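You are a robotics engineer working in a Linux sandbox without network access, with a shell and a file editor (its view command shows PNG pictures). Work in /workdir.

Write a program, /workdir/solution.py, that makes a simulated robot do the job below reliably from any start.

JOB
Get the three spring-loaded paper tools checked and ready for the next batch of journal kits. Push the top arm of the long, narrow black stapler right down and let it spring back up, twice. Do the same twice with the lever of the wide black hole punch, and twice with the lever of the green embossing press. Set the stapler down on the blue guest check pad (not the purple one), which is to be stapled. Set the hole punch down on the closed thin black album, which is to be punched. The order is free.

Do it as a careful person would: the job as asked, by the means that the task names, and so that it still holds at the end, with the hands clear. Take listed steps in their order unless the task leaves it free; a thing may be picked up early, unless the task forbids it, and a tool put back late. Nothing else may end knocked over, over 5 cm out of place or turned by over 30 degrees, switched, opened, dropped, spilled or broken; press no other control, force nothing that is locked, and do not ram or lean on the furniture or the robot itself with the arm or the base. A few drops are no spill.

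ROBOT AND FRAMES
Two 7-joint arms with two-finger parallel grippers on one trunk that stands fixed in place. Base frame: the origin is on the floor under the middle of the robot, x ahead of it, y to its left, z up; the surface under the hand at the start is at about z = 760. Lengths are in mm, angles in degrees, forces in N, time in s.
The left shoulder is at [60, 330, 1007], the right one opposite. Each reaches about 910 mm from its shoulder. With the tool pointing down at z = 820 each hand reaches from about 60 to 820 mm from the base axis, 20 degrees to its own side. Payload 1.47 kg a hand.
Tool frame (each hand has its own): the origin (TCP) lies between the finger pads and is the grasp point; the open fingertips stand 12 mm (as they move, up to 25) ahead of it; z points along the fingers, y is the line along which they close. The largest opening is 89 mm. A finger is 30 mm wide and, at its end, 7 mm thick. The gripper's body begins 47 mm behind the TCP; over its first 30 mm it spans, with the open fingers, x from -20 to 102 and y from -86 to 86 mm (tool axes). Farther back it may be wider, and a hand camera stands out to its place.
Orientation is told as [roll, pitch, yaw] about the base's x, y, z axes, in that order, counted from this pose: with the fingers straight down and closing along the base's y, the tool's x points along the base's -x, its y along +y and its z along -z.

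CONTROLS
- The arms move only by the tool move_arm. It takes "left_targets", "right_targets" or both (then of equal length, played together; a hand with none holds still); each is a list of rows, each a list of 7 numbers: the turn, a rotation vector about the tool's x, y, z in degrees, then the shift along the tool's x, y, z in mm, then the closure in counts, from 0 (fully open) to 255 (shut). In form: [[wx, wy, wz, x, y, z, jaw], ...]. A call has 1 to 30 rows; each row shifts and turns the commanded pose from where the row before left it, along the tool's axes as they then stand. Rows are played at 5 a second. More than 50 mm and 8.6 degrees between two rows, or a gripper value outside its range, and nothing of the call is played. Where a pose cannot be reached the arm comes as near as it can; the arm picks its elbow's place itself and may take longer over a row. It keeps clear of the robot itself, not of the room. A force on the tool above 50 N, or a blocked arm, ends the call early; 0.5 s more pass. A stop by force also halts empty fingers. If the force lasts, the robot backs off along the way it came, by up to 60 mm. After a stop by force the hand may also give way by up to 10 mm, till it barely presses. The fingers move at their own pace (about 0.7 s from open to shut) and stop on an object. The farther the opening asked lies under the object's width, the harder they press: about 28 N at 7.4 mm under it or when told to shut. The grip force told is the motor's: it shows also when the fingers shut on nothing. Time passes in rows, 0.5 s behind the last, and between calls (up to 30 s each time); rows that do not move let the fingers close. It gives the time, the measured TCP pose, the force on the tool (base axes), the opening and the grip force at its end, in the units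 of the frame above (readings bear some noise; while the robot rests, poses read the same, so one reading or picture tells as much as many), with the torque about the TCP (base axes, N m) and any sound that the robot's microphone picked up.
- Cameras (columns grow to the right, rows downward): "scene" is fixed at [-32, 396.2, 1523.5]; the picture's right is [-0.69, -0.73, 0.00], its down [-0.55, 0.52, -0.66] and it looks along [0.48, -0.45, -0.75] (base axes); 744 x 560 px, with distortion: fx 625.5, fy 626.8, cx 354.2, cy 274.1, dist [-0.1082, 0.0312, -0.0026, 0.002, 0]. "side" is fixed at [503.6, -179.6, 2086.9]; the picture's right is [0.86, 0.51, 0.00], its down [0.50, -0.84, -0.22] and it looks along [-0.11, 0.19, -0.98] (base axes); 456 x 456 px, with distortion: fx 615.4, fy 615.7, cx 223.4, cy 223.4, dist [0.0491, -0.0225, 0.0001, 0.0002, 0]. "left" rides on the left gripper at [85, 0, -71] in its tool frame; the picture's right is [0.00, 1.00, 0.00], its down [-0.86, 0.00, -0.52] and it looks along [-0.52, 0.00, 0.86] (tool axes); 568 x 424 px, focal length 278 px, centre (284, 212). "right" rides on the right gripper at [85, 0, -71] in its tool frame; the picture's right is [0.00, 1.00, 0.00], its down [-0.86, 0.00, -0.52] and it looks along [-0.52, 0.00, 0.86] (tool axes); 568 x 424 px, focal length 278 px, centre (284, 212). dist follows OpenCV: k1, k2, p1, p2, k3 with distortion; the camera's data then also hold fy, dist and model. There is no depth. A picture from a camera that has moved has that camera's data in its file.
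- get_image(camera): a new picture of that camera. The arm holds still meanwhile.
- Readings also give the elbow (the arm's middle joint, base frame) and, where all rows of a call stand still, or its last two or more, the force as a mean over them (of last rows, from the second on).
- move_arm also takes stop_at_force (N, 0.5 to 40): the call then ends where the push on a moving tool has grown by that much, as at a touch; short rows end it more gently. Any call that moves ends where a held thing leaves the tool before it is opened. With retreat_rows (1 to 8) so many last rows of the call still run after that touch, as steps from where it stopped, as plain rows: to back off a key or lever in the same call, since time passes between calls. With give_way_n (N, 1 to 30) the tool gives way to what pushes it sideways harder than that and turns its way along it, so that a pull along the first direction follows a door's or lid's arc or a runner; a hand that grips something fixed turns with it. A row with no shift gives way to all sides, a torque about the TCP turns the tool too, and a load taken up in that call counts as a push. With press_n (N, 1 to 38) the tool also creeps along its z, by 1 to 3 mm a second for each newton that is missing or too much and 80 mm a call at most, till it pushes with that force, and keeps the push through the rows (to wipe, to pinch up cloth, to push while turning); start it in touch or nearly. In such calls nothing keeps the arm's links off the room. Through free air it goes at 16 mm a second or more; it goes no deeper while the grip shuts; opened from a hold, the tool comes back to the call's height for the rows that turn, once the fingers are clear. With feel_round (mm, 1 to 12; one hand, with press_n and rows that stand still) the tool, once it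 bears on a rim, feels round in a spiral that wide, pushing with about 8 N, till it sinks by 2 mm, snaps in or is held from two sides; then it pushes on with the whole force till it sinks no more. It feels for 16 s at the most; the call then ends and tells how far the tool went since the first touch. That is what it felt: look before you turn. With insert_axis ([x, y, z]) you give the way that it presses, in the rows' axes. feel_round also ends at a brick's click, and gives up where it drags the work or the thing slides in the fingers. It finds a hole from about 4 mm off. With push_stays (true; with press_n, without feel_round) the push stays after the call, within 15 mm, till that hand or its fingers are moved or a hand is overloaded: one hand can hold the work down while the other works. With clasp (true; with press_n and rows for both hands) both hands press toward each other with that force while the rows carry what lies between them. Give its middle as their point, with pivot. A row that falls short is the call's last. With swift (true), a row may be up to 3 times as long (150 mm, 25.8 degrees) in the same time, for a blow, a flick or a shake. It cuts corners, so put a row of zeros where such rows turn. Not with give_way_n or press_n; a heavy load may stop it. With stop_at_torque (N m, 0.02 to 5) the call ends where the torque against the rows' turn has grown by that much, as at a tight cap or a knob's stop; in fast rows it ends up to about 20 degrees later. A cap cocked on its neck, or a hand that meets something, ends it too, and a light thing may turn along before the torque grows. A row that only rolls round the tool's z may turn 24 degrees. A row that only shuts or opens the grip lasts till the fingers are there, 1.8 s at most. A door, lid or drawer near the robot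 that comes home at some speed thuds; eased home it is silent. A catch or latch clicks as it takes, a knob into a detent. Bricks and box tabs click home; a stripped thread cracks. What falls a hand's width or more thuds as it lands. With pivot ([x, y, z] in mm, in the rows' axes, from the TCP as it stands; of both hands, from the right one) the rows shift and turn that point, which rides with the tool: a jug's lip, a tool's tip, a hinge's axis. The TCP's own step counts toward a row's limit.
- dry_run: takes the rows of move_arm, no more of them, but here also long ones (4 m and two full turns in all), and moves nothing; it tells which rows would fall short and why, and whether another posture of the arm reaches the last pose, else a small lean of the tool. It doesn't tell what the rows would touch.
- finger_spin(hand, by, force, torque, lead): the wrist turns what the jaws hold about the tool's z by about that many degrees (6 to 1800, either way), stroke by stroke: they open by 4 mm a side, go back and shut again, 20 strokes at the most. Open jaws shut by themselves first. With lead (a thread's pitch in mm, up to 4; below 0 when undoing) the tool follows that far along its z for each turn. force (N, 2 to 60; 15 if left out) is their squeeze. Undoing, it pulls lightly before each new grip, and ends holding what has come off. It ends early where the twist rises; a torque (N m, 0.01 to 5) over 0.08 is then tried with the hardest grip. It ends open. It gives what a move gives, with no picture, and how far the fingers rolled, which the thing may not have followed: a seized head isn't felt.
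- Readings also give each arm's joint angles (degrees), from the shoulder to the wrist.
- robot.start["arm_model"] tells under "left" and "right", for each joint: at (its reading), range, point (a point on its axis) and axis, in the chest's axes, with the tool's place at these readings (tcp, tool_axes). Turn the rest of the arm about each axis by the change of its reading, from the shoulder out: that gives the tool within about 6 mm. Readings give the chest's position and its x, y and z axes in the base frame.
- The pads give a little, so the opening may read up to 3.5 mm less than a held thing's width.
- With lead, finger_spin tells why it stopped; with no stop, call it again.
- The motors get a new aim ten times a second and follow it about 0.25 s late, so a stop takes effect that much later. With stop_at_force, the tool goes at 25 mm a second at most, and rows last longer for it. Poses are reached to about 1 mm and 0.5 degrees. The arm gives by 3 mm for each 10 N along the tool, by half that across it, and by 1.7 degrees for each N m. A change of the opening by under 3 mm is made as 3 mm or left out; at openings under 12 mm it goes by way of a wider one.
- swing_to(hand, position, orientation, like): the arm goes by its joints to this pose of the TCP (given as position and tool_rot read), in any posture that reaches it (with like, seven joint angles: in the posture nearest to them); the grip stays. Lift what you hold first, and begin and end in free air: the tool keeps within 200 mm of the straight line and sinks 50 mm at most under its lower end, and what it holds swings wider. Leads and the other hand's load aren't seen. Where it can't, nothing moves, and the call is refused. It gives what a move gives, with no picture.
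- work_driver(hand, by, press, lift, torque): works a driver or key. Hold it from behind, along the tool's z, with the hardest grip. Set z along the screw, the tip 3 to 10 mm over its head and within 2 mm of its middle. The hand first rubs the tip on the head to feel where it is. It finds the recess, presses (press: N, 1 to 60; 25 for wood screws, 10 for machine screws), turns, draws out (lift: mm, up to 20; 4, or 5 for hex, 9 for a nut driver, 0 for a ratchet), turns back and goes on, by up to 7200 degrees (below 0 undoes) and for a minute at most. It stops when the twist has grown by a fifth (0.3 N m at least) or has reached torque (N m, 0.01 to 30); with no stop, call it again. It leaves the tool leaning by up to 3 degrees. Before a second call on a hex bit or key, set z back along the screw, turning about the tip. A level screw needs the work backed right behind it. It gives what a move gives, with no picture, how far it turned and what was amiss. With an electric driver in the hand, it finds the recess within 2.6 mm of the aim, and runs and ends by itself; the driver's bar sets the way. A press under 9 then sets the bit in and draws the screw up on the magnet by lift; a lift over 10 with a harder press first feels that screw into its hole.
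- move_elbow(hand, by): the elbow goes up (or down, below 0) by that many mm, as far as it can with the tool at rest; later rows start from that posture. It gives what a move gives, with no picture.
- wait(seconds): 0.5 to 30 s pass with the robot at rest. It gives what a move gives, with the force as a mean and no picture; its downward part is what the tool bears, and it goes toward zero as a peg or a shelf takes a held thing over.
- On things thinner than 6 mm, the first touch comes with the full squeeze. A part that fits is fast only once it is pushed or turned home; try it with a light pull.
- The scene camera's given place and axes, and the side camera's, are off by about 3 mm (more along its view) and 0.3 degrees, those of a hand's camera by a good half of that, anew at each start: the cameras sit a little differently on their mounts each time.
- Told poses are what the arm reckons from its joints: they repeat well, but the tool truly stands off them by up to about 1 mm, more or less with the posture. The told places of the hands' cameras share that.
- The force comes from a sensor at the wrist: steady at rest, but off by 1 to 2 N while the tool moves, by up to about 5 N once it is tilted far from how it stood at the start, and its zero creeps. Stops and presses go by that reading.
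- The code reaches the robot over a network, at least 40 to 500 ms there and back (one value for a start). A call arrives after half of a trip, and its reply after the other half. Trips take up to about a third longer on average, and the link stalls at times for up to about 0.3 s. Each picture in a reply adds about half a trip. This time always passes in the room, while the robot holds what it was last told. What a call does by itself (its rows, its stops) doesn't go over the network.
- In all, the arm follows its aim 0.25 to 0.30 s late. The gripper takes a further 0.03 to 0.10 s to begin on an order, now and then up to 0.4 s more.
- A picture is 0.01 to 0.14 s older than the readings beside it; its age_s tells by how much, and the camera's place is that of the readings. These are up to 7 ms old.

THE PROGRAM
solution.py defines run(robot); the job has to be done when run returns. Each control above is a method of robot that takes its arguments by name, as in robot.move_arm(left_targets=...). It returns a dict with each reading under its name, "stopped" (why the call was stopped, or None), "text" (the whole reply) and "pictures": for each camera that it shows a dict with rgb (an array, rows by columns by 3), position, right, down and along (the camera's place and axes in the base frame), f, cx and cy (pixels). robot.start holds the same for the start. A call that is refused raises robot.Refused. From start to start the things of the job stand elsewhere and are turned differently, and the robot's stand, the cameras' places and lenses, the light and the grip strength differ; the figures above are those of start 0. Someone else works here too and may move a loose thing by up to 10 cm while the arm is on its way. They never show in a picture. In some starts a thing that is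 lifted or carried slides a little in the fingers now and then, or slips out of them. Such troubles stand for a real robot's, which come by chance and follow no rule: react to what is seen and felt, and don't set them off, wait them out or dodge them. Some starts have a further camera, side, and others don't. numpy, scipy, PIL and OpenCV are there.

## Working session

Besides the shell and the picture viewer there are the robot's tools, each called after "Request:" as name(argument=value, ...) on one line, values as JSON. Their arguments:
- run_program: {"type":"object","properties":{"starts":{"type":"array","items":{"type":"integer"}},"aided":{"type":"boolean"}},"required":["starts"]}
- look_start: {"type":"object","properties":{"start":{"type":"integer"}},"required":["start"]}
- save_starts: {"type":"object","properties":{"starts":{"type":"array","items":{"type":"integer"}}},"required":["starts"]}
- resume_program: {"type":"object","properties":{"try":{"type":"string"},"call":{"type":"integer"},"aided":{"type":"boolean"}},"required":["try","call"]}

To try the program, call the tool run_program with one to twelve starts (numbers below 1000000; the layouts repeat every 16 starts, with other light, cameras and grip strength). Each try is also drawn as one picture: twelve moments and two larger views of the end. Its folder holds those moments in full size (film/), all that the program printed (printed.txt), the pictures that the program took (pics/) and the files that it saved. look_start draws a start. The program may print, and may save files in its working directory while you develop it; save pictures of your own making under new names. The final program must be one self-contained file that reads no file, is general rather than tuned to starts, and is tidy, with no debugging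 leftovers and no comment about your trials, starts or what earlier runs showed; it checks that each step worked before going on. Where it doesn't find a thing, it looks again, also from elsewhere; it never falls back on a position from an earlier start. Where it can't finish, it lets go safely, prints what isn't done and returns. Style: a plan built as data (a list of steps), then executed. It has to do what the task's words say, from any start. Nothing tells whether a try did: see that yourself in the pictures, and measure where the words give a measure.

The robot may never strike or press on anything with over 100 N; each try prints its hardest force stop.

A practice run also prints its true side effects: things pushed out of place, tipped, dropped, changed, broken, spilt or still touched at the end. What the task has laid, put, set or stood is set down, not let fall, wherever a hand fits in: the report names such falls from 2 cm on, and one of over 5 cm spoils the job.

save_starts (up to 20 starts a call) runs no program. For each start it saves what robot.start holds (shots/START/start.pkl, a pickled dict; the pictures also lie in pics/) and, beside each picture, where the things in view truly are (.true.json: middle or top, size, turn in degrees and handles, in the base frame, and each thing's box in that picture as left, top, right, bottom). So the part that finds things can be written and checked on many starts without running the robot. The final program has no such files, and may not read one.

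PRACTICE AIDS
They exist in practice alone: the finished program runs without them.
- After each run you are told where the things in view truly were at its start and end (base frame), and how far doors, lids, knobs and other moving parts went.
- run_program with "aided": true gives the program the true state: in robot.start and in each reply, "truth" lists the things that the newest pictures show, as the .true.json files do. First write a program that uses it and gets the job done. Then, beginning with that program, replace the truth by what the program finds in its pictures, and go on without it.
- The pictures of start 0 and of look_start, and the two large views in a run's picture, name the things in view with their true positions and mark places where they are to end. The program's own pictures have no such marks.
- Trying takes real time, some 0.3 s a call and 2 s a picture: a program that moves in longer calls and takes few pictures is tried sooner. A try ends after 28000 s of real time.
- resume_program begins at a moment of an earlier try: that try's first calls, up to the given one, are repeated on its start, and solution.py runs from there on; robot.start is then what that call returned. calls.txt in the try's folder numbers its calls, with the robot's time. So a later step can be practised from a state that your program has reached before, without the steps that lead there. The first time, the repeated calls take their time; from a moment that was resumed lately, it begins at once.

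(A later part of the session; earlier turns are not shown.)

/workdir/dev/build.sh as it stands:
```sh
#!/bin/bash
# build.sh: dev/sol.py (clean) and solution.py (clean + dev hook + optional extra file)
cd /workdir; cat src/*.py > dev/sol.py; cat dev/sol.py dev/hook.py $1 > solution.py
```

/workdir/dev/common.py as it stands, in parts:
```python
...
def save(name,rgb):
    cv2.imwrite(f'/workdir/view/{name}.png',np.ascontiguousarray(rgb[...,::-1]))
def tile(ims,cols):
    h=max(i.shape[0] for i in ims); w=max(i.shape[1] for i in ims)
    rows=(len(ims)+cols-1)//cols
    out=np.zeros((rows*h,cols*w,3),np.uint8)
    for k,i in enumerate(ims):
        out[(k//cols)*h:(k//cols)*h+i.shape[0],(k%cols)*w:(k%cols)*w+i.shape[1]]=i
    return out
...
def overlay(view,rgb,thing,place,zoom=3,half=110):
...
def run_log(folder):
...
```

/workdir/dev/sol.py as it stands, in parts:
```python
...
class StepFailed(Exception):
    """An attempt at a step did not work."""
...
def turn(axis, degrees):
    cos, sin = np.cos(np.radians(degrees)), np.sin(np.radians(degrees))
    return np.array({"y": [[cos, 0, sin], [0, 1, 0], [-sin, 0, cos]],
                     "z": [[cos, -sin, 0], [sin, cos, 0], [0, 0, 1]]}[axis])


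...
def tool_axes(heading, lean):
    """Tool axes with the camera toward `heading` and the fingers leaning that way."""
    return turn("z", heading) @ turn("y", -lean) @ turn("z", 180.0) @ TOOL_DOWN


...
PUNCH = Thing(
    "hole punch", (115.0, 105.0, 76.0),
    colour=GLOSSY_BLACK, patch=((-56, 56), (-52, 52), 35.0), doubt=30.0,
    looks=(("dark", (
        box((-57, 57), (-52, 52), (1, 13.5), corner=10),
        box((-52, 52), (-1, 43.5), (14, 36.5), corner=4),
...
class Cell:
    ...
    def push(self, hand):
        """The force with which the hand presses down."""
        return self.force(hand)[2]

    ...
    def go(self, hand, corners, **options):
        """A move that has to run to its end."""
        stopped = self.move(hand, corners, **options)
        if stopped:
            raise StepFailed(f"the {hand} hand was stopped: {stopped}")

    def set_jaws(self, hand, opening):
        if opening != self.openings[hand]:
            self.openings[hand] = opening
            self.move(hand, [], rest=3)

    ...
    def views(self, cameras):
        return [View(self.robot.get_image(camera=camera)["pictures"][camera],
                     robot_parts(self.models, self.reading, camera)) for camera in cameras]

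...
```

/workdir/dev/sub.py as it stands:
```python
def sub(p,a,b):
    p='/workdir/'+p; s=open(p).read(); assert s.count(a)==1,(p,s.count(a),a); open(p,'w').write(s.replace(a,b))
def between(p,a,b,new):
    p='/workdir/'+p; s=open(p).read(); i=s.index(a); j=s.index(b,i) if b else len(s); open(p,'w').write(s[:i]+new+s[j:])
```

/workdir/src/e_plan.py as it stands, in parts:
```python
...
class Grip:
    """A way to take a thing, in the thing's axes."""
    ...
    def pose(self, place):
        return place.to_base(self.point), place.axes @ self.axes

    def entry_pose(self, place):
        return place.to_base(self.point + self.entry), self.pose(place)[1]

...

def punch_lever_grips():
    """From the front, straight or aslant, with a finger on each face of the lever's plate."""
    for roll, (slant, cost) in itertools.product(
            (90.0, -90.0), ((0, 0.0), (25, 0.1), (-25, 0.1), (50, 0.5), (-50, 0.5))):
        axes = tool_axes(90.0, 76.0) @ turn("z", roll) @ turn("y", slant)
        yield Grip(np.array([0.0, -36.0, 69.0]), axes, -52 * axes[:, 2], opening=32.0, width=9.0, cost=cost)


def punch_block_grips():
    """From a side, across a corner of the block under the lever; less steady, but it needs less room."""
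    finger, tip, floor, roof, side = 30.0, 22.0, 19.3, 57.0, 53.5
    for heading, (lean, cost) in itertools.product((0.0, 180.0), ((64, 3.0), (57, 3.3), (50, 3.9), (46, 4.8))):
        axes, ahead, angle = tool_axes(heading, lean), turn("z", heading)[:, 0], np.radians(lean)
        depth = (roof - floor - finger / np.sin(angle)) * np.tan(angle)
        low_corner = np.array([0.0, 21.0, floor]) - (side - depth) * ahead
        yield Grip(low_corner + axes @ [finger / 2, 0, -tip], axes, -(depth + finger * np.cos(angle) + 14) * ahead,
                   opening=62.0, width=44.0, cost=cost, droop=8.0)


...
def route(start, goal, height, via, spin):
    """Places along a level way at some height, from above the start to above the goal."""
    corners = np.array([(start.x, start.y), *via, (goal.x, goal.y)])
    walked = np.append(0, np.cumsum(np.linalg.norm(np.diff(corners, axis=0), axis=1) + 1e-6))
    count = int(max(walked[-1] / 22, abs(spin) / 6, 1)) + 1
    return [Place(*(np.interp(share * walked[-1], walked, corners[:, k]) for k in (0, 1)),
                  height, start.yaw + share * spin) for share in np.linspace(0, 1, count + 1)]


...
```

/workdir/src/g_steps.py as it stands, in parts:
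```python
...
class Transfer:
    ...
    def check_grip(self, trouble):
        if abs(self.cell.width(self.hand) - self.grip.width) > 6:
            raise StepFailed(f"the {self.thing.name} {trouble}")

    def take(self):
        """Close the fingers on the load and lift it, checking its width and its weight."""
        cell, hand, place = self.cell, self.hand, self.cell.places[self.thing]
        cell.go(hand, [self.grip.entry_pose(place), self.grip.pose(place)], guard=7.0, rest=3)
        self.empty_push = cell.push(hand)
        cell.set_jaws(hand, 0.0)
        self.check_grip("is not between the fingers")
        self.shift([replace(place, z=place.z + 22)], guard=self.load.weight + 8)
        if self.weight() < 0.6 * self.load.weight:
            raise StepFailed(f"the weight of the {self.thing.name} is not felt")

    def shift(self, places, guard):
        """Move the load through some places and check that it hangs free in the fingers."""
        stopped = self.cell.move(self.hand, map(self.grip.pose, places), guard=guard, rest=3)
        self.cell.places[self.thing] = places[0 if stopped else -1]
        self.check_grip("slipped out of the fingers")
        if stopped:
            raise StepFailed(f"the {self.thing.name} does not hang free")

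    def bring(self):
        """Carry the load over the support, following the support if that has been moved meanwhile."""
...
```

```bash
cd /workdir; f() { grep -n -B$3 -A$4 "$2" runs/014_start$1/dev.txt | cut -c1-400 | sed 's/stopped in row \([0-9]*\)[^|]*/STOP \1 /; s/move_ //' | cut -c1-170; echo; }; f 43 "hang free" 9 0; f 45 "slipped" 7 0; f 45 "not felt" 12 0; f 53 "not felt" 10 0; f 53 "hang free" 10 0; f 49 "was stopped" 8 0
```

```text
63-  see#21 stapler v1 (413,379,760,-35) 0.86/0.72 err -0.1,0.7,-0.2
64-   145.2 l n=2 p=[396.7 389.7 866.7] F=[0.1 0.  0. ] T=[-0.01, 0.02, 0.01] w=72.0    | st [413. 378. 776.] y-35 t0 f760
65-  see#22 stapler v1 (413,379,760,-36) 0.83/0.70 err -0.2,1.2,-0.6
66-   149.7 l n=6 p=[412.4 377.9 802. ] F=[ 0.1 -0.1 -0.2] T=[0.01, 0.02, 0.0] w=72.0    | st [413. 378. 776.] y-35 t0 f760
67-   151.3 l n=3 p=[412.4 378.  802.1] F=[ 0.2 -0.1  0.4] T=[0.1, 0.02, 0.01] w=35.3    | st [413. 378. 776.] y-35 t0 f760
68-   153.4 l n=4 p=[412.7 378.8 823.4] F=[-0.1  0.  -2.2] T=[0.01, 0.0, -0.01] w=35.3    | st [413. 379. 797.] y-35 t1 f781
69-   155.0 l n=5 p=[415.2 375.9 836.1] F=[ 0.1 -0.1  0.2] T=[0.02, 0.01, 0.01] w=36.0  STOP 2 | st [410. 381. 776.] y-35 t0 f760
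70-   157.7 l n=3 p=[416.9 376.5 838.4] F=[ 0.  -0.2 -0.2] T=[0.02, -0.01, 0.01] w=72.7    | st [412. 381. 776.] y-35 t0 f760
71-   161.8 l n=3 p=[393.8 390.7 920.1] F=[ 0.   0.2 -0.2] T=[-0.03, 0.0, 0.0] w=72.7   
72:set the stapler on the blue guest check pad: the stapler does not hang free

70-  see#22 stapler v1 (511,139,760,140) 0.86/0.64 err 1.1,0.6,-0.1
71-   168.8 l n=6 p=[509.8 141.  803.8] F=[0.2 0.3 0.1] T=[-0.03, 0.01, 0.01] w=71.5    | st [510. 138. 776.] y140 t0 f760
72-   170.5 l n=3 p=[509.6 140.5 804.2] F=[-0.8 -0.1  0. ] T=[-0.05, -0.08, -0.01] w=35.2    | st [511. 139. 776.] y140 t1 f760
73-   172.7 l n=4 p=[509.7 141.1 826.2] F=[ 0.1  0.2 -2.2] T=[-0.02, -0.01, 0.0] w=35.6    | st [511. 140. 779.] y140 t0 f762
74-   175.2 l n=5 p=[530.8 134.6 841.4] F=[ 0.1 -0.1  4.1] T=[0.04, 0.05, 0.0] w=0.0  STOP 4 
75-   177.1 l n=3 p=[529.5 134.9 838.1] F=[0.2 0.  0.3] T=[0.03, 0.04, 0.01] w=72.4    | st [531. 134. 776.] y140 t0 f760
76-   181.3 l n=3 p=[508.9 151.7 922.5] F=[ 0.3  0.1 -0.1] T=[0.0, 0.01, 0.0] w=72.4   
77:set the stapler on the blue guest check pad: the stapler slipped out of the fingers

122-  see#42 hole punc v1 (447,-42,760,22) 0.53/0.35 err 5.7,-0.5,0.1
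123-   270.6 l n=3 p=[349.8 -57.4 909.9] F=[0.1 0.1 0. ] T=[0.0, 0.0, 0.01] w=61.6   
124-  see#43 hole punc v1 (444,-40,760,23) 0.54/0.28 err 3.2,1.1,0.5
125-   276.1 l n=3 p=[350.1 -56.1 802.6] F=[-0.2  0.2  0.3] T=[-0.02, 0.02, 0.0] w=61.6    | ho [441. -41. 779.] y22 t0 f760
126-  see#44 hole punc v1 (444,-40,760,20) 0.64/0.29 err 2.5,0.7,-1.6
127-   279.6 l n=5 p=[383.  -41.8 802.3] F=[-1.  -0.5 -1.2] T=[0.03, 0.0, -0.01] w=62.0    | ho [443. -40. 780.] y22 t1 f760
128-   281.3 l n=3 p=[383.2 -42.2 802.2] F=[-0.9  0.1  0.1] T=[0.22, -0.09, 0.04] w=44.9    | ho [447. -39. 780.] y24 t1 f760
129-   283.5 l n=4 p=[382.7 -42.6 824. ] F=[ 0.5  0.1 -3.3] T=[-0.06, 0.32, 0.02] w=44.4    | ho [446. -38. 797.] y25 t5 f773
130-   285.6 l n=4 p=[382.7 -42.4 807.5] F=[-0.4  0.2  0.6] T=[0.08, -0.28, 0.12] w=44.4    | ho [446. -38. 782.] y25 t3 f760
131-   287.1 l n=4 p=[382.3 -42.5 806.2] F=[-1.1 -0.2  2.4] T=[0.14, -0.32, 0.15] w=44.4    | ho [446. -38. 782.] y24 t3 f760
132-   289.0 l n=3 p=[382.7 -42.3 806.1] F=[ 0.8  0.  -2.1] T=[0.05, 0.06, 0.05] w=61.6    | ho [446. -41. 781.] y27 t2 f760
133-   291.6 l n=2 p=[339.8 -61.  804.8] F=[ 0.1  0.3 -0.2] T=[-0.01, -0.02, -0.01] w=62.0    | ho [443. -41. 779.] y25 t0 f760
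134:set the hole punch on the black album: the weight of the hole punch is not felt

99-  see#35 stapler v1 (341,270,760,28) 0.83/0.71 err 0.6,0.4,0.3
100-   222.8 r n=3 p=[320.  258.9 909.6] F=[ 0.2 -0.8 -0.6] T=[0.11, -0.01, 0.07] w=71.7   
101-  see#36 stapler v1 (341,270,760,27) 0.76/0.59 err 0.6,-0.4,-0.9
102-   225.3 r n=2 p=[319.9 258.4 868.2] F=[ 0.2 -0.6 -0.3] T=[0.08, 0.01, 0.07] w=71.7    | st [340. 270. 776.] y28 t0 f760
103-  see#37 stapler v1 (341,270,760,28) 0.85/0.59 err 0.6,-0.4,-0.1
104-   229.7 r n=6 p=[337.5 268.1 804.3] F=[ 0.  -0.4 -0.3] T=[0.06, -0.03, 0.05] w=71.7    | st [340. 270. 776.] y28 t0 f760
105-   231.4 r n=3 p=[337.6 268.1 803.3] F=[ 0.  -0.6 -0.4] T=[0.07, -0.04, 0.11] w=35.1    | st [340. 269. 776.] y28 t0 f760
106-   233.5 r n=4 p=[337.7 268.5 827.4] F=[ 1.1 -0.9  2.1] T=[0.12, -0.11, 0.02] w=35.7    | st [340. 269. 776.] y27 t0 f760
107-   235.1 r n=3 p=[337.3 268.2 825.6] F=[ 0.1 -0.5 -0.7] T=[0.08, -0.04, 0.05] w=72.0    | st [340. 269. 776.] y27 t0 f760
108-   239.3 r n=3 p=[314.1 255.5 909.7] F=[ 0.2 -0.3 -0.6] T=[0.05, -0.01, 0.04] w=72.0   
109:set the stapler on the blue guest check pad: the weight of the stapler is not felt

122-  see#43 stapler v1 (341,270,760,26) 0.75/0.57 err 1.0,0.7,-0.9
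123-   260.7 r n=2 p=[319.9 259.4 869.2] F=[ 0.1 -0.5 -0.4] T=[0.07, -0.02, 0.05] w=72.0    | st [340. 269. 776.] y27 t0 f760
124-  see#44 stapler v1 (341,269,760,27) 0.86/0.61 err 0.6,0.2,-0.1
125-   265.1 r n=6 p=[337.8 268.3 803.8] F=[ 0.1 -0.4 -0.5] T=[0.06, -0.03, 0.05] w=72.0    | st [340. 269. 776.] y27 t0 f760
126-   266.7 r n=3 p=[337.8 268.5 803.9] F=[-0.1 -0.2 -0.1] T=[0.07, -0.02, 0.13] w=35.1    | st [340. 270. 776.] y26 t0 f760
127-   268.8 r n=4 p=[337.8 268.2 825.7] F=[ 0.1 -0.2 -2.7] T=[0.03, 0.01, 0.03] w=35.1    | st [340. 269. 798.] y26 t0 f782
128-   271.3 r n=5 p=[352.3 254.5 837.6] F=[ 0.1 -0.2 -2.8] T=[0.03, 0.01, 0.04] w=35.1    | st [354. 255. 810.] y25 t0 f793
129-   274.1 r n=5 p=[384.3 226.  839. ] F=[ 0.4 -0.6  0.4] T=[0.02, -0.05, 0.04] w=36.0  STOP 5 | st [385. 226. 776.] y19 t0 f760
130-   275.7 r n=3 p=[383.4 225.9 837.8] F=[ 0.3 -0.4 -0.5] T=[0.06, 0.0, 0.05] w=72.3    | st [385. 226. 776.] y19 t0 f760
131-   279.9 r n=3 p=[358.4 216.8 923. ] F=[ 0.1 -0.3 -0.6] T=[0.05, -0.02, 0.04] w=72.3   
132:set the stapler on the blue guest check pad: the stapler does not hang free

61-  see#19 hole punc v4 (500,-196,760,-73) 0.79/0.50 err 1.9,-0.8,0.2
62-  see#19 stapler v4 (638,113,760,156) 0.80/0.65 err 2.4,-1.3,0.4
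63-   167.2 swing r n=0 p=[ 422.4 -177.3  980. ] F=[ 0.7  0.2 -0.5] T=[-0.05, -0.04, -0.07] w=88.9 [ 38.  -8.  21. 150. -81.  82.  42.]  
64-   169.1 r n=3 p=[ 422.6 -177.7  980. ] F=[ 0.7  0.2 -0.5] T=[-0.06, -0.04, -0.07] w=31.7   
65-  see#20 hole punc v1 (498,-198,760,-72) 0.80/0.31 err -0.4,-2.8,0.8
66-   171.4 r n=3 p=[ 422.8 -179.4  910.3] F=[0.7 0.1 0.3] T=[0.0, 0.05, -0.05] w=31.7   
67-  see#21 hole punc v1 (499,-201,760,-73) 0.97/0.39 err 1.1,-5.8,0.5
68-   175.5 r n=2 p=[ 422.6 -179.4  855.1] F=[-1.3 -0.7  1.4] T=[-0.08, -0.05, -0.1] w=32.0  STOP 2 | ho [ 498. -195.  779.] y-73 t0 f760
69:set the hole punch on the black album: the right hand was stopped: STOP 2 
--
76-  see#25 hole punc v4 (500,-196,760,-73) 0.79/0.50 err 1.9,-0.8,0.2
77-  see#25 stapler v4 (638,113,760,156) 0.80/0.65 err 2.4,-1.3,0.4
78-   194.4 swing r n=0 p=[ 422.4 -177.3  979.6] F=[ 0.8  0.1 -0.2] T=[-0.03, -0.01, -0.06] w=88.4 [ 40.  -8.  20. 150. -80.  82.  41.]  
79-   196.4 r n=3 p=[ 422.6 -177.9  979.9] F=[ 0.8  0.4 -0.6] T=[-0.08, -0.06, -0.11] w=32.5   
80-  see#26 hole punc v1 (497,-198,760,-72) 0.81/0.33 err -0.6,-3.1,1.1
81-   198.7 r n=3 p=[ 423.3 -178.2  910.4] F=[ 1.   0.5 -0.3] T=[-0.05, 0.0, -0.13] w=32.5   
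82-  see#27 hole punc v1 (499,-200,760,-72) 0.98/0.41 err 0.9,-4.7,0.9
83-   203.0 r n=2 p=[ 423.1 -178.8  852.3] F=[-0.7 -0.1  2. ] T=[-0.05, -0.07, -0.09] w=32.8  STOP 2 | ho [ 498. -195.  779.] y-73 t0 f760
84:set the hole punch on the black album: the right hand was stopped: STOP 2 
```

```bash
cd /workdir; python dev/t_pinch.py 014 | cut -c5-200
```

```text
start43 st l w35.3..36.0 tilt 010 Fclose [0.1 0.  0.6] side 0.2 0.86/0.74 0.1,0.5,0.2 | 0.86/0.72 -0.1,0.7,-0.2 | 0.83/0.70 -0.2,1.2,-0.6
start43 st l w35.3..35.3 tilt 000000000000000000 Fclose [ 0.   0.  -0.1] side 0.7 0.86/0.75 -0.1,1.2,0.8 | 0.85/0.74 -0.1,1.4,0.5 | 0.83/0.70 0.2,1.5,-0.2
start43 ho l w9.4..9.4 tilt 11111111111111 Fclose [ 0.  -0.4 -0.5] side 0.8 0.87/0.30 -3.6,-0.6,1.2 | 0.84/0.56 -2.4,-0.2,0.3 | 0.82/0.52 -3.7,0.3,1.8
start45 st l w35.2..35.6 tilt 10 Fclose [-1.  -0.4 -0.1] side 0.1 0.90/0.77 1.8,0.6,-0.2 | 0.80/0.62 1.7,0.3,-0.1 | 0.86/0.64 1.1,0.6,-0.1
start45 st l w35.2..35.2 tilt 11111111111110 Fclose [-0.9 -0.4 -0.3] side 0.4 0.90/0.78 1.8,0.9,-0.3 | 0.79/0.59 2.2,0.5,-0.3 | 0.86/0.64 1.9,0.8,-0.3
start45 ho l w44.9..44.4 tilt 1533 Fclose [0.1 0.6 1.3] side 1.6 0.53/0.35 5.7,-0.5,0.1 | 0.54/0.28 3.2,1.1,0.5 | 0.64/0.29 2.5,0.7,-1.6
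start45 ho r w9.2..9.2 tilt 1111110111111100 Fclose [ 0.  -0.7 -0.1] side 1.5 0.82/0.44 -0.5,-0.8,-0.3 | 0.66/0.35 -0.0,-1.3,-1.3 | 0.76/0.45 0.9,-1.6,0.6
start46 st l w35.1..35.1 tilt 011101110333335555310 Fclose [-0.9  0.1  0.1] side 3.2 0.90/0.79 0.6,-0.8,0.2 | 0.81/0.66 0.6,-1.2,0.5 | 0.89/0.67 0.9,-1.5,0.2
start46 ho l w9.2..9.2 tilt 1111111111111111100 Fclose [ 0.   0.1 -0.1] side 1.8 0.91/0.34 4.1,4.1,0.1 | 0.86/0.48 2.6,2.3,-0.3 | 0.66/0.55 3.0,3.4,-0.1
start47 st l w35.1..35.1 tilt 2222222222211 Fclose [-0.6 -0.7  0.3] side 1.4 0.91/0.79 2.3,2.5,0.2 | 0.88/0.78 2.8,2.8,0.1 | 0.85/0.79 2.8,2.5,0.1
start47 ho r w9.4..9.4 tilt 111111111111100 Fclose [ 0.   0.2 -0.2] side 0.8 0.94/0.31 -2.8,-0.1,-0.9 | 0.90/0.52 -2.1,-1.8,-0.5 | 0.97/0.48 -1.4,-1.4,-0.9
start48 ho l w9.2..9.2 tilt 11111111111111111 Fclose [-0.1  0.1  0. ] side 1.1 0.70/0.26 -1.0,0.3,-0.9 | 0.71/0.51 -1.9,0.7,-0.5 | 0.81/0.62 2.9,-0.1,-0.9
start48 st l w35.2..35.2 tilt 111111111111111 Fclose [-0.1 -0.5  2.9] side 2.0 0.96/0.82 -1.9,0.1,1.0 | 0.89/0.72 -2.1,0.4,-0.3 | 0.95/0.74 -2.1,-0.2,0.2
start49 ho r w9.1..9.1 tilt 111111111111110 Fclose [ 0.  -0.1  0. ] side 2.3 0.83/0.27 -1.7,1.9,0.5 | 0.68/0.43 -3.4,1.5,0.8 | 0.72/0.63 -1.3,2.7,0.9
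start49 st l w35.6..35.6 tilt 22222222222222 Fclose [-0.7 -0.6  0.6] side 2.8 0.73/0.65 3.3,0.6,1.6 | 0.71/0.60 2.8,1.2,-0.3 | 0.84/0.64 2.9,1.1,1.2
start50 st l w35.2..35.2 tilt 111111111111111 Fclose [ 0.8 -0.3  0.4] side 0.8 0.98/0.88 -1.1,0.2,0.7 | 0.92/0.76 -1.2,-0.7,0.7 | 0.95/0.80 -2.0,-1.4,0.7
start50 ho r w9.2..9.6 tilt 111119999999876553 Fclose [0.  0.1 0.1] side 4.1 0.76/0.35 1.2,0.2,-2.3 | 0.68/0.46 1.3,1.6,-2.2 | 0.81/0.40 2.9,-0.5,0.3
start50 ho r w9.6..9.6 tilt 011010111100 Fclose [ 0.1 -0.1 -0.1] side 1.3 0.53/0.25 -2.5,-4.6,-0.8 | 0.43/0.33 -3.0,-4.6,-3.4 | 0.72/0.47 -2.9,-4.8,-3.5
start51 st l w35.6..35.6 tilt 0001001000000 Fclose [-0.4 -0.1  0.7] side 0.4 0.80/0.68 0.3,2.0,-0.4 | 0.70/0.57 -0.1,2.2,-0.4 | 0.81/0.62 -0.7,2.1,-0.7
start51 ho r w9.2..9.2 tilt 11111111111111110 Fclose [0.1 0.  0.2] side 3.4 0.91/0.19 -1.9,6.5,-0.3 | 0.72/0.39 -0.9,5.9,-0.0 | 0.66/0.35 -1.4,4.0,0.3
start52 st l w35.4..35.4 tilt 000000013333200 Fclose [ 0.5 -0.2  0. ] side 0.9 0.89/0.78 1.7,0.6,0.5 | 0.75/0.62 2.3,0.6,0.8 | 0.80/0.63 2.0,0.6,0.8
start52 ho r w9.5..9.5 tilt 01111111111100 Fclose [ 0.3 -0.2 -0.1] side 1.8 0.89/0.40 2.8,0.5,1.2 | 0.89/0.58 3.5,-0.4,0.4 | 0.66/0.61 2.0,-0.3,0.3
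start53 ho l w9.3..9.3 tilt 11111111111110 Fclose [-0.2 -0.2  0. ] side 1.8 0.92/0.33 -2.4,1.9,0.2 | 0.87/0.41 -3.2,0.9,0.3 | 0.80/0.52 -2.6,0.0,-0.3
start53 st r w35.1..35.7 tilt 00 Fclose [ 0.  -0.2 -0.1] side 1.2 0.83/0.71 0.6,0.4,0.3 | 0.76/0.59 0.6,-0.4,-0.9 | 0.85/0.59 0.6,-0.4,-0.1
start53 st r w35.1..36.0 tilt 0000 Fclose [-0.2  0.2  0.4] side 0.4 0.83/0.71 0.3,0.8,0.3 | 0.75/0.57 1.0,0.7,-0.9 | 0.86/0.61 0.6,0.2,-0.1
start53 st l w35.1..35.1 tilt 01000100111443210 Fclose [0.3 0.2 0.1] side 1.2 0.88/0.76 -0.3,2.4,0.1 | 0.77/0.66 0.1,2.1,0.1 | 0.82/0.60 0.4,2.4,0.1
start54 st l w35.2..35.2 tilt 000000000000000000 Fclose [0.2 0.1 0.3] side 0.5 1.00/0.91 -0.1,0.2,0.2 | 0.90/0.74 -0.1,0.7,0.2 | 0.96/0.78 0.2,1.1,0.2
start54 ho r w9.7..9.2 tilt 00101111111111110 Fclose [-0.2  0.  -0.1] side 2.1 0.54/0.23 -0.7,2.2,0.1 | 0.52/0.49 -1.7,1.6,0.5 | 0.61/0.60 3.9,-3.9,2.2
start55 ho l w9.1..9.1 tilt 111111111111111110 Fclose [0.1 0.  0.1] side 0.9 0.97/0.29 -0.9,-1.4,-0.2 | 0.90/0.42 -1.6,-2.6,-0.5 | 0.80/0.50 -1.9,-1.2,-1.9
start55 st l w35.3..35.3 tilt 1111111111111 Fclose [ 0.2 -0.3  2.5] side 1.1 1.01/0.88 -1.3,-1.4,-1.0 | 0.93/0.75 -1.7,-1.7,-0.8 | 0.95/0.67 -1.4,-2.0,-0.8
```

```bash
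cd /workdir
grep "see#" runs/014_start50/dev.txt | head -22 | cut -c1-100; OMP_NUM_THREADS=1 python - <<'E'
import sys; sys.path.insert(0,'dev')
from common import *
from sol import *
ims=[]
get,n=run_log('014_start50')
for k in (42,43,44,45,46,47,52,53,60,69,70,71,72,41,40):
    v,rgb,T,c=get(k)
    im=overlay(v,rgb,PUNCH,T['hole punch'],zoom=3,half=170); cv2.putText(im,f'{k} {c}',(5,20),0,.55,(255,255,0),2); ims.append(im)
save('a',tile(ims,5))
E
```

```text
  see#6 black alb v6 (806,-72,760,100) 0.74/0.42 err -6.0,-0.5,-0.5
  see#6 blue gues v6 (677,101,768,-125) 0.61/0.45 err -3.0,-2.4,0.6
  see#6 embossing v6 (433,-180,760,-89) 0.57/0.38 err -1.6,0.0,0.6
  see#6 hole punc v6 (351,72,760,9) 0.52/0.36 err -0.8,-0.7,-0.7
  see#6 stapler v6 (356,222,760,-128) 0.65/0.61 err -2.7,-3.7,-1.5
  see#7 stapler v1 (357,224,760,-126) 0.90/0.55 err -2.4,-2.0,-0.2
  see#8 stapler v1 (357,224,760,-126) 0.82/0.48 err -1.7,-1.7,-0.3
  see#9 stapler v1 (358,224,760,-126) 0.83/0.49 err -1.5,-1.9,-0.4
  see#10 hole punc v1 (353,73,760,11) 0.59/0.38 err 1.2,-0.4,1.3
  see#11 hole punc v1 (354,72,760,10) 0.73/0.50 err 1.9,-1.2,-0.0
  see#12 hole punc v1 (354,72,760,10) 0.75/0.51 err 2.0,-1.0,0.2
  see#13 embossing v1 (433,-180,760,-89) 0.66/0.41 err -1.6,0.0,0.6
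  see#14 embossing v1 (433,-181,760,-90) 0.64/0.34 err -1.8,-1.2,0.2
  see#15 embossing v1 (434,-181,760,-90) 0.62/0.33 err -1.4,-1.3,-0.0
  see#19 black alb v4 (806,-72,760,101) 0.82/0.40 err -6.3,-0.2,-0.2
  see#19 blue gues v4 (678,102,768,-124) 0.67/0.45 err -1.8,-1.1,1.9
  see#19 embossing v4 (431,-180,760,-90) 0.63/0.35 err -3.5,0.5,0.4
  see#19 hole punc v4 (351,73,760,8) 0.62/0.41 err -1.4,0.2,-3.1
  see#19 stapler v4 (351,216,760,-127) 0.78/0.61 err -7.9,-8.9,-0.3
  see#20 stapler v1 (358,225,760,-126) 0.98/0.88 err -1.1,0.2,0.7
  see#21 stapler v1 (358,224,760,-126) 0.92/0.76 err -1.2,-0.7,0.7
  see#22 stapler v1 (357,224,760,-126) 0.95/0.80 err -2.0,-1.4,0.7
```

View /workdir/view/a.png

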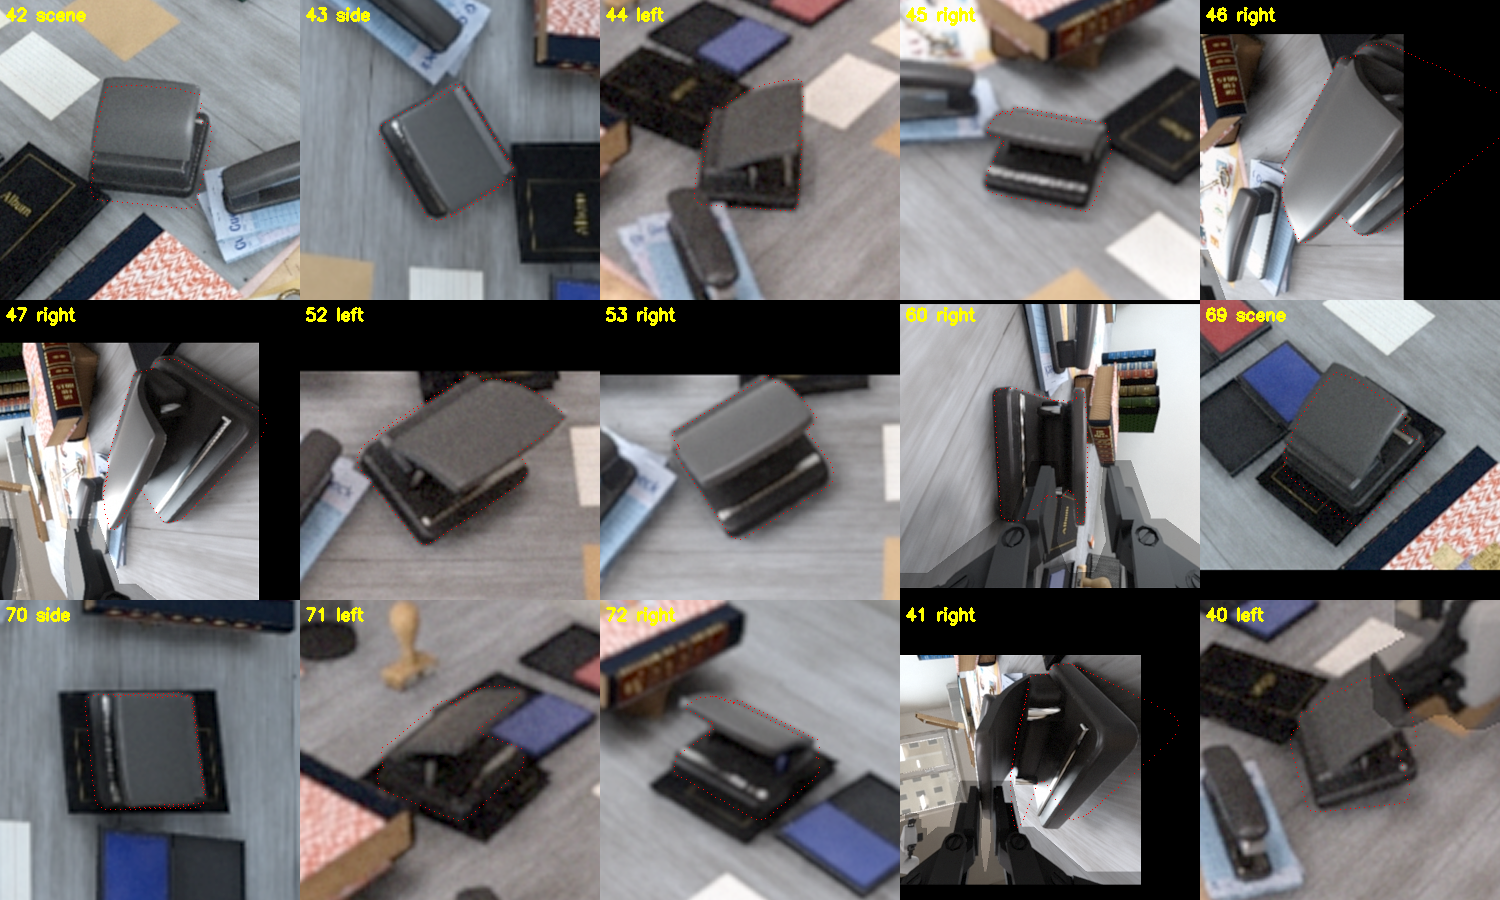

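```bash
cd /workdir/dev; python - <<'E'
from sub import *
between('src/e_plan.py','def punch_lever_grips():','def punch_block_grips():','''def punch_lever_grips():
    """From the front, straight or aslant, with a finger on each face of the lever's plate."""
    straight = tool_axes(90.0, 76.0)
    for roll, (slant, cost) in itertools.product(
            (90.0, -90.0), ((0, 0.0), (25, 0.1), (-25, 0.1), (50, 0.5), (-50, 0.5))):
        yield Grip(np.array([0.0, -35.0, 68.7]), straight @ turn("z", roll) @ turn("y", slant),
                   -55 * straight[:, 2], opening=32.0, width=9.0, cost=cost)


''')
sub('src/e_plan.py','walked[-1] / 22','walked[-1] / 18')
sub('src/g_steps.py','''        cell.go(hand, [self.grip.entry_pose(place), self.grip.pose(place)], guard=7.0, rest=3)
        self.empty_push = cell.push(hand)
        cell.set_jaws(hand, 0.0)
        self.check_grip("is not between the fingers")
''','''        cell.go(hand, [self.grip.entry_pose(place)], guard=7.0, rest=3)
        self.empty_push = cell.push(hand)
        cell.go(hand, [self.grip.pose(place)], guard=7.0)
        cell.set_jaws(hand, 0.0)
        self.check_grip("is not between the fingers")
        cell.views([hand])
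''')
sub('src/g_steps.py','''            raise StepFailed(f"the {self.thing.name} does not hang free")
''','''            raise StepFailed(f"the {self.thing.name} does not hang free")
        self.cell.views([self.hand])
''')
E
cd ..; dev/build.sh
```

```text
(no output)
```

Request:
run_program(starts=[50,46,53,49,45], aided=true)

```text
start 50: the program ran to its end; ended at 419 s after 236 calls; force stops 0; side effects: none; picture: runs/015_start50/film.png
truly, at the start (base frame, mm): stapler arm middle [358.0, 225.0, 801.0], turned to -0.0 degrees (shut 0.0, open 9.0); hole punch lever middle [354.0, 63.0, 818.0], turned to -0.0 degrees (shut 0.0, open 16.0); embossing press lever middle [418.0, -180.0, 808.0], turned to -13.0 degrees (shut -13.0, open 0.0); stapler middle [359.0, 226.0, 776.0], turned -126.0 degrees; guest check pad middle [680.0, 103.0, 771.0], turned -126.0 degrees; hole punch middle [352.0, 73.0, 779.0], turned 10.0 degrees; black album middle [812.0, -72.0, 766.0], turned -79.0 degrees; embossing press middle [435.0, -180.0, 781.0], turned -90.0 degrees; sleigh envelope middle [654.0, 326.0, 765.0], turned -113.0 degrees; top check of the blue pad middle [675.0, 106.0, 774.0], turned to -0.0 degrees (shut 0.0, open 170.0); top check of the purple pad middle [683.0, 107.0, 767.0], turned to -0.0 degrees (shut 0.0, open 170.0); guest check pad middle [688.0, 105.0, 764.0], turned -115.0 degrees; teddy bear envelope middle [693.0, 318.0, 766.0], turned -113.0 degrees; cactus envelope middle [728.0, 305.0, 766.0], turned -114.0 degrees; grey receipt card middle [674.0, 413.0, 769.0], turned -92.0 degrees; coffee dyed paper middle [740.0, 253.0, 763.0], turned -90.0 degrees
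truly, at the end (base frame, mm): stapler arm middle [678.0, 105.0, 815.0], turned to -0.0 degrees (shut 0.0, open 9.0); hole punch lever middle [797.0, -74.0, 830.0], turned to -0.0 degrees (shut 0.0, open 16.0); embossing press lever middle [418.0, -180.0, 808.0], turned to -13.0 degrees (shut -13.0, open 0.0); stapler middle [677.0, 106.0, 790.0], turned -34.0 degrees; guest check pad middle [680.0, 103.0, 770.0], turned -126.0 degrees; hole punch middle [807.0, -71.0, 791.0], turned -77.0 degrees; black album middle [812.0, -72.0, 766.0], turned -79.0 degrees; framed journal card middle [625.0, -380.0, 760.0], turned -2.0 degrees
truly, parts that move: stapler arm turns from 0 (shut) to 9 (open) degrees: -0 at the start, -0 to 9 on the way, -0 at the end; hole punch lever turns from 0 (shut) to 16 (open) degrees: -0 at the start, -0 to 16 on the way, -0 at the end; embossing press lever turns from -13 (shut) to 0 (open) degrees: -13 at the start, -13 to 0 on the way, -13 at the end; top check of the blue pad turns from 0 (shut) to 170 (open) degrees: -0 at the start, -0 to -0 on the way, -0 at the end; top check of the purple pad turns from 0 (shut) to 170 (open) degrees: -0 at the start, -0 to -0 on the way, -0 at the end; black album cover turns from 0 (shut) to 178 (open) degrees: -0 at the start, -0 to -0 on the way, -0 at the end; red marbled book cover turns from 0 (shut) to 178 (open) degrees: -0 at the start, -0 to -0 on the way, -0 at the end
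set the hole punch on the black album: the hole punch is not to be seen from nearby
set the hole punch on the black album: the hole punch is not to be seen from nearby
set the hole punch on the black album: the hole punch is not where it was seen

start 46: the program ran to its end; ended at 317 s after 196 calls; force stops 0; side effects: none; picture: runs/015_start46/film.png
truly, at the start (base frame, mm): stapler arm middle [521.0, 447.0, 801.0], turned to -0.0 degrees (shut 0.0, open 9.0); hole punch lever middle [533.0, 287.0, 818.0], turned to -0.0 degrees (shut 0.0, open 16.0); embossing press lever middle [518.0, -130.0, 808.0], turned to -13.0 degrees (shut -13.0, open 0.0); stapler middle [520.0, 448.0, 776.0], turned -41.0 degrees; guest check pad middle [780.0, 153.0, 771.0], turned -126.0 degrees; hole punch middle [528.0, 278.0, 779.0], turned 153.0 degrees; black album middle [805.0, -30.0, 766.0], turned 108.0 degrees; embossing press middle [535.0, -130.0, 781.0], turned -90.0 degrees; kraft backing card middle [725.0, -185.0, 760.0], turned -92.0 degrees; black album cover middle [804.0, -27.0, 771.0], turned to -0.0 degrees (shut 0.0, open 178.0); top check of the blue pad middle [775.0, 156.0, 774.0], turned to -0.0 degrees (shut 0.0, open 170.0); top check of the purple pad middle [783.0, 157.0, 767.0], turned to -0.0 degrees (shut 0.0, open 170.0); guest check pad middle [788.0, 155.0, 764.0], turned -115.0 degrees; framed journal card middle [725.0, -330.0, 760.0], turned -2.0 degrees; order card middle [850.0, -185.0, 760.0], turned -88.0 degrees
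truly, at the end (base frame, mm): stapler arm middle [780.0, 154.0, 815.0], turned to -0.0 degrees (shut 0.0, open 9.0); hole punch lever middle [803.0, -20.0, 830.0], turned to -0.0 degrees (shut 0.0, open 16.0); embossing press lever middle [518.0, -130.0, 808.0], turned to -13.0 degrees (shut -13.0, open 0.0); stapler middle [781.0, 154.0, 790.0], turned 144.0 degrees; guest check pad middle [779.0, 154.0, 770.0], turned -126.0 degrees; hole punch middle [809.0, -29.0, 791.0], turned -146.0 degrees; black album middle [805.0, -30.0, 766.0], turned 108.0 degrees
truly, parts that move: stapler arm turns from 0 (shut) to 9 (open) degrees: -0 at the start, -0 to 9 on the way, -0 at the end; hole punch lever turns from 0 (shut) to 16 (open) degrees: -0 at the start, -0 to 16 on the way, -0 at the end; embossing press lever turns from -13 (shut) to 0 (open) degrees: -13 at the start, -13 to 0 on the way, -13 at the end; black album cover turns from 0 (shut) to 178 (open) degrees: -0 at the start, -0 to -0 on the way, -0 at the end; top check of the blue pad turns from 0 (shut) to 170 (open) degrees: -0 at the start, -0 to -0 on the way, -0 at the end; top check of the purple pad turns from 0 (shut) to 170 (open) degrees: -0 at the start, -0 to -0 on the way, -0 at the end; red marbled book cover turns from 0 (shut) to 178 (open) degrees: -0 at the start, -0 to -0 on the way, -0 at the end

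start 53: the program ran to its end; ended at 301 s after 184 calls; force stops 0; side effects: none; picture: runs/015_start53/film.png
truly, at the start (base frame, mm): stapler arm middle [340.0, 270.0, 801.0], turned to -0.0 degrees (shut 0.0, open 9.0); hole punch lever middle [426.0, -19.0, 818.0], turned to -0.0 degrees (shut 0.0, open 16.0); embossing press lever middle [417.0, -330.0, 808.0], turned to -13.0 degrees (shut -13.0, open 0.0); stapler middle [339.0, 269.0, 776.0], turned 28.0 degrees; guest check pad middle [680.0, -47.0, 771.0], turned -126.0 degrees; hole punch middle [422.0, -28.0, 779.0], turned 155.0 degrees; black album middle [637.0, -216.0, 766.0], turned 87.0 degrees; embossing press middle [435.0, -330.0, 781.0], turned -90.0 degrees; black album cover middle [637.0, -213.0, 771.0], turned to -0.0 degrees (shut 0.0, open 178.0); kraft backing card middle [625.0, -385.0, 760.0], turned -92.0 degrees; sleigh envelope middle [654.0, 176.0, 765.0], turned -113.0 degrees; top check of the blue pad middle [675.0, -44.0, 774.0], turned to -0.0 degrees (shut 0.0, open 170.0); top check of the purple pad middle [683.0, -43.0, 767.0], turned to -0.0 degrees (shut 0.0, open 170.0); teddy bear envelope middle [693.0, 168.0, 766.0], turned -113.0 degrees; guest check pad middle [688.0, -45.0, 764.0], turned -115.0 degrees; grey receipt card middle [674.0, 263.0, 769.0], turned -92.0 degrees
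truly, at the end (base frame, mm): stapler arm middle [687.0, -46.0, 815.0], turned to -0.0 degrees (shut 0.0, open 9.0); hole punch lever middle [641.0, -204.0, 830.0], turned to -0.0 degrees (shut 0.0, open 16.0); embossing press lever middle [418.0, -330.0, 808.0], turned to -13.0 degrees (shut -13.0, open 0.0); stapler middle [686.0, -45.0, 790.0], turned -35.0 degrees; guest check pad middle [680.0, -47.0, 770.0], turned -126.0 degrees; hole punch middle [641.0, -214.0, 791.0], turned 178.0 degrees; black album middle [637.0, -216.0, 766.0], turned 87.0 degrees; embossing press middle [435.0, -330.0, 781.0], turned -90.0 degrees; kraft backing card middle [625.0, -385.0, 760.0], turned -92.0 degrees
truly, parts that move: stapler arm turns from 0 (shut) to 9 (open) degrees: -0 at the start, -0 to 9 on the way, -0 at the end; hole punch lever turns from 0 (shut) to 16 (open) degrees: -0 at the start, -0 to 16 on the way, -0 at the end; embossing press lever turns from -13 (shut) to 0 (open) degrees: -13 at the start, -13 to 0 on the way, -13 at the end; black album cover turns from 0 (shut) to 178 (open) degrees: -0 at the start, -0 to -0 on the way, -0 at the end; top check of the blue pad turns from 0 (shut) to 170 (open) degrees: -0 at the start, -0 to -0 on the way, -0 at the end; top check of the purple pad turns from 0 (shut) to 170 (open) degrees: -0 at the start, -0 to -0 on the way, -0 at the end; red marbled book cover turns from 0 (shut) to 178 (open) degrees: -0 at the start, -0 to -0 on the way, -0 at the end

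start 49: the program ran to its end; ended at 406 s after 210 calls; force stops 0; side effects: none; picture: runs/015_start49/film.png
truly, at the start (base frame, mm): stapler arm middle [635.0, 114.0, 801.0], turned to -0.0 degrees (shut 0.0, open 9.0); hole punch lever middle [487.0, -198.0, 818.0], turned to -0.0 degrees (shut 0.0, open 16.0); embossing press lever middle [567.0, -330.0, 808.0], turned to -13.0 degrees (shut -13.0, open 0.0); stapler middle [636.0, 114.0, 776.0], turned 156.0 degrees; guest check pad middle [830.0, -47.0, 771.0], turned -126.0 degrees; hole punch middle [497.0, -195.0, 779.0], turned -73.0 degrees; black album middle [776.0, -184.0, 766.0], turned 88.0 degrees
truly, at the end (base frame, mm): stapler arm middle [829.0, -45.0, 815.0], turned to -0.0 degrees (shut 0.0, open 9.0); hole punch lever middle [771.0, -184.0, 830.0], turned to -0.0 degrees (shut 0.0, open 16.0); embossing press lever middle [568.0, -330.0, 808.0], turned to -13.0 degrees (shut -13.0, open 0.0); stapler middle [830.0, -46.0, 790.0], turned 145.0 degrees; guest check pad middle [830.0, -47.0, 770.0], turned -126.0 degrees; hole punch middle [781.0, -185.0, 791.0], turned -96.0 degrees; black album middle [776.0, -184.0, 766.0], turned 88.0 degrees; embossing press middle [585.0, -330.0, 781.0], turned -90.0 degrees
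truly, parts that move: stapler arm turns from 0 (shut) to 9 (open) degrees: -0 at the start, -0 to 9 on the way, -0 at the end; hole punch lever turns from 0 (shut) to 16 (open) degrees: -0 at the start, -0 to 16 on the way, -0 at the end; embossing press lever turns from -13 (shut) to 0 (open) degrees: -13 at the start, -13 to 0 on the way, -13 at the end; top check of the blue pad turns from 0 (shut) to 170 (open) degrees: -0 at the start, -0 to -0 on the way, -0 at the end; top check of the purple pad turns from 0 (shut) to 170 (open) degrees: -0 at the start, -0 to -0 on the way, -0 at the end; black album cover turns from 0 (shut) to 178 (open) degrees: -0 at the start, -0 to -0 on the way, -0 at the end
set the hole punch on the black album: the hole punch is not to be seen from nearby
set the hole punch on the black album: the hole punch is not to be seen from nearby

start 45: the program ran to its end; ended at 310 s after 173 calls; force stops 0; side effects: none; picture: runs/015_start45/film.png
truly, at the start (base frame, mm): stapler arm middle [509.0, 139.0, 801.0], turned to -0.0 degrees (shut 0.0, open 9.0); hole punch lever middle [445.0, -52.0, 818.0], turned to -0.0 degrees (shut 0.0, open 16.0); embossing press lever middle [518.0, -230.0, 808.0], turned to -13.0 degrees (shut -13.0, open 0.0); stapler middle [510.0, 138.0, 776.0], turned 140.0 degrees; guest check pad middle [780.0, 53.0, 771.0], turned -126.0 degrees; hole punch middle [441.0, -42.0, 779.0], turned 22.0 degrees; black album middle [726.0, -84.0, 766.0], turned 88.0 degrees; embossing press middle [535.0, -230.0, 781.0], turned -90.0 degrees
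truly, at the end (base frame, mm): stapler arm middle [776.0, 56.0, 815.0], turned to -0.0 degrees (shut 0.0, open 9.0); hole punch lever middle [721.0, -93.0, 830.0], turned to -0.0 degrees (shut 0.0, open 16.0); embossing press lever middle [518.0, -230.0, 808.0], turned to -13.0 degrees (shut -13.0, open 0.0); stapler middle [777.0, 55.0, 790.0], turned 144.0 degrees; guest check pad middle [780.0, 53.0, 770.0], turned -126.0 degrees; hole punch middle [720.0, -82.0, 791.0], turned 2.0 degrees; black album middle [726.0, -84.0, 766.0], turned 87.0 degrees
truly, parts that move: stapler arm turns from 0 (shut) to 9 (open) degrees: -0 at the start, -0 to 9 on the way, -0 at the end; hole punch lever turns from 0 (shut) to 16 (open) degrees: -0 at the start, -0 to 16 on the way, -0 at the end; embossing press lever turns from -13 (shut) to 0 (open) degrees: -13 at the start, -13 to 0 on the way, -13 at the end; top check of the blue pad turns from 0 (shut) to 170 (open) degrees: -0 at the start, -0 to -0 on the way, -0 at the end; top check of the purple pad turns from 0 (shut) to 170 (open) degrees: -0 at the start, -0 to -0 on the way, -0 at the end; black album cover turns from 0 (shut) to 178 (open) degrees: -0 at the start, -0 to -0 on the way, -0 at the end
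```

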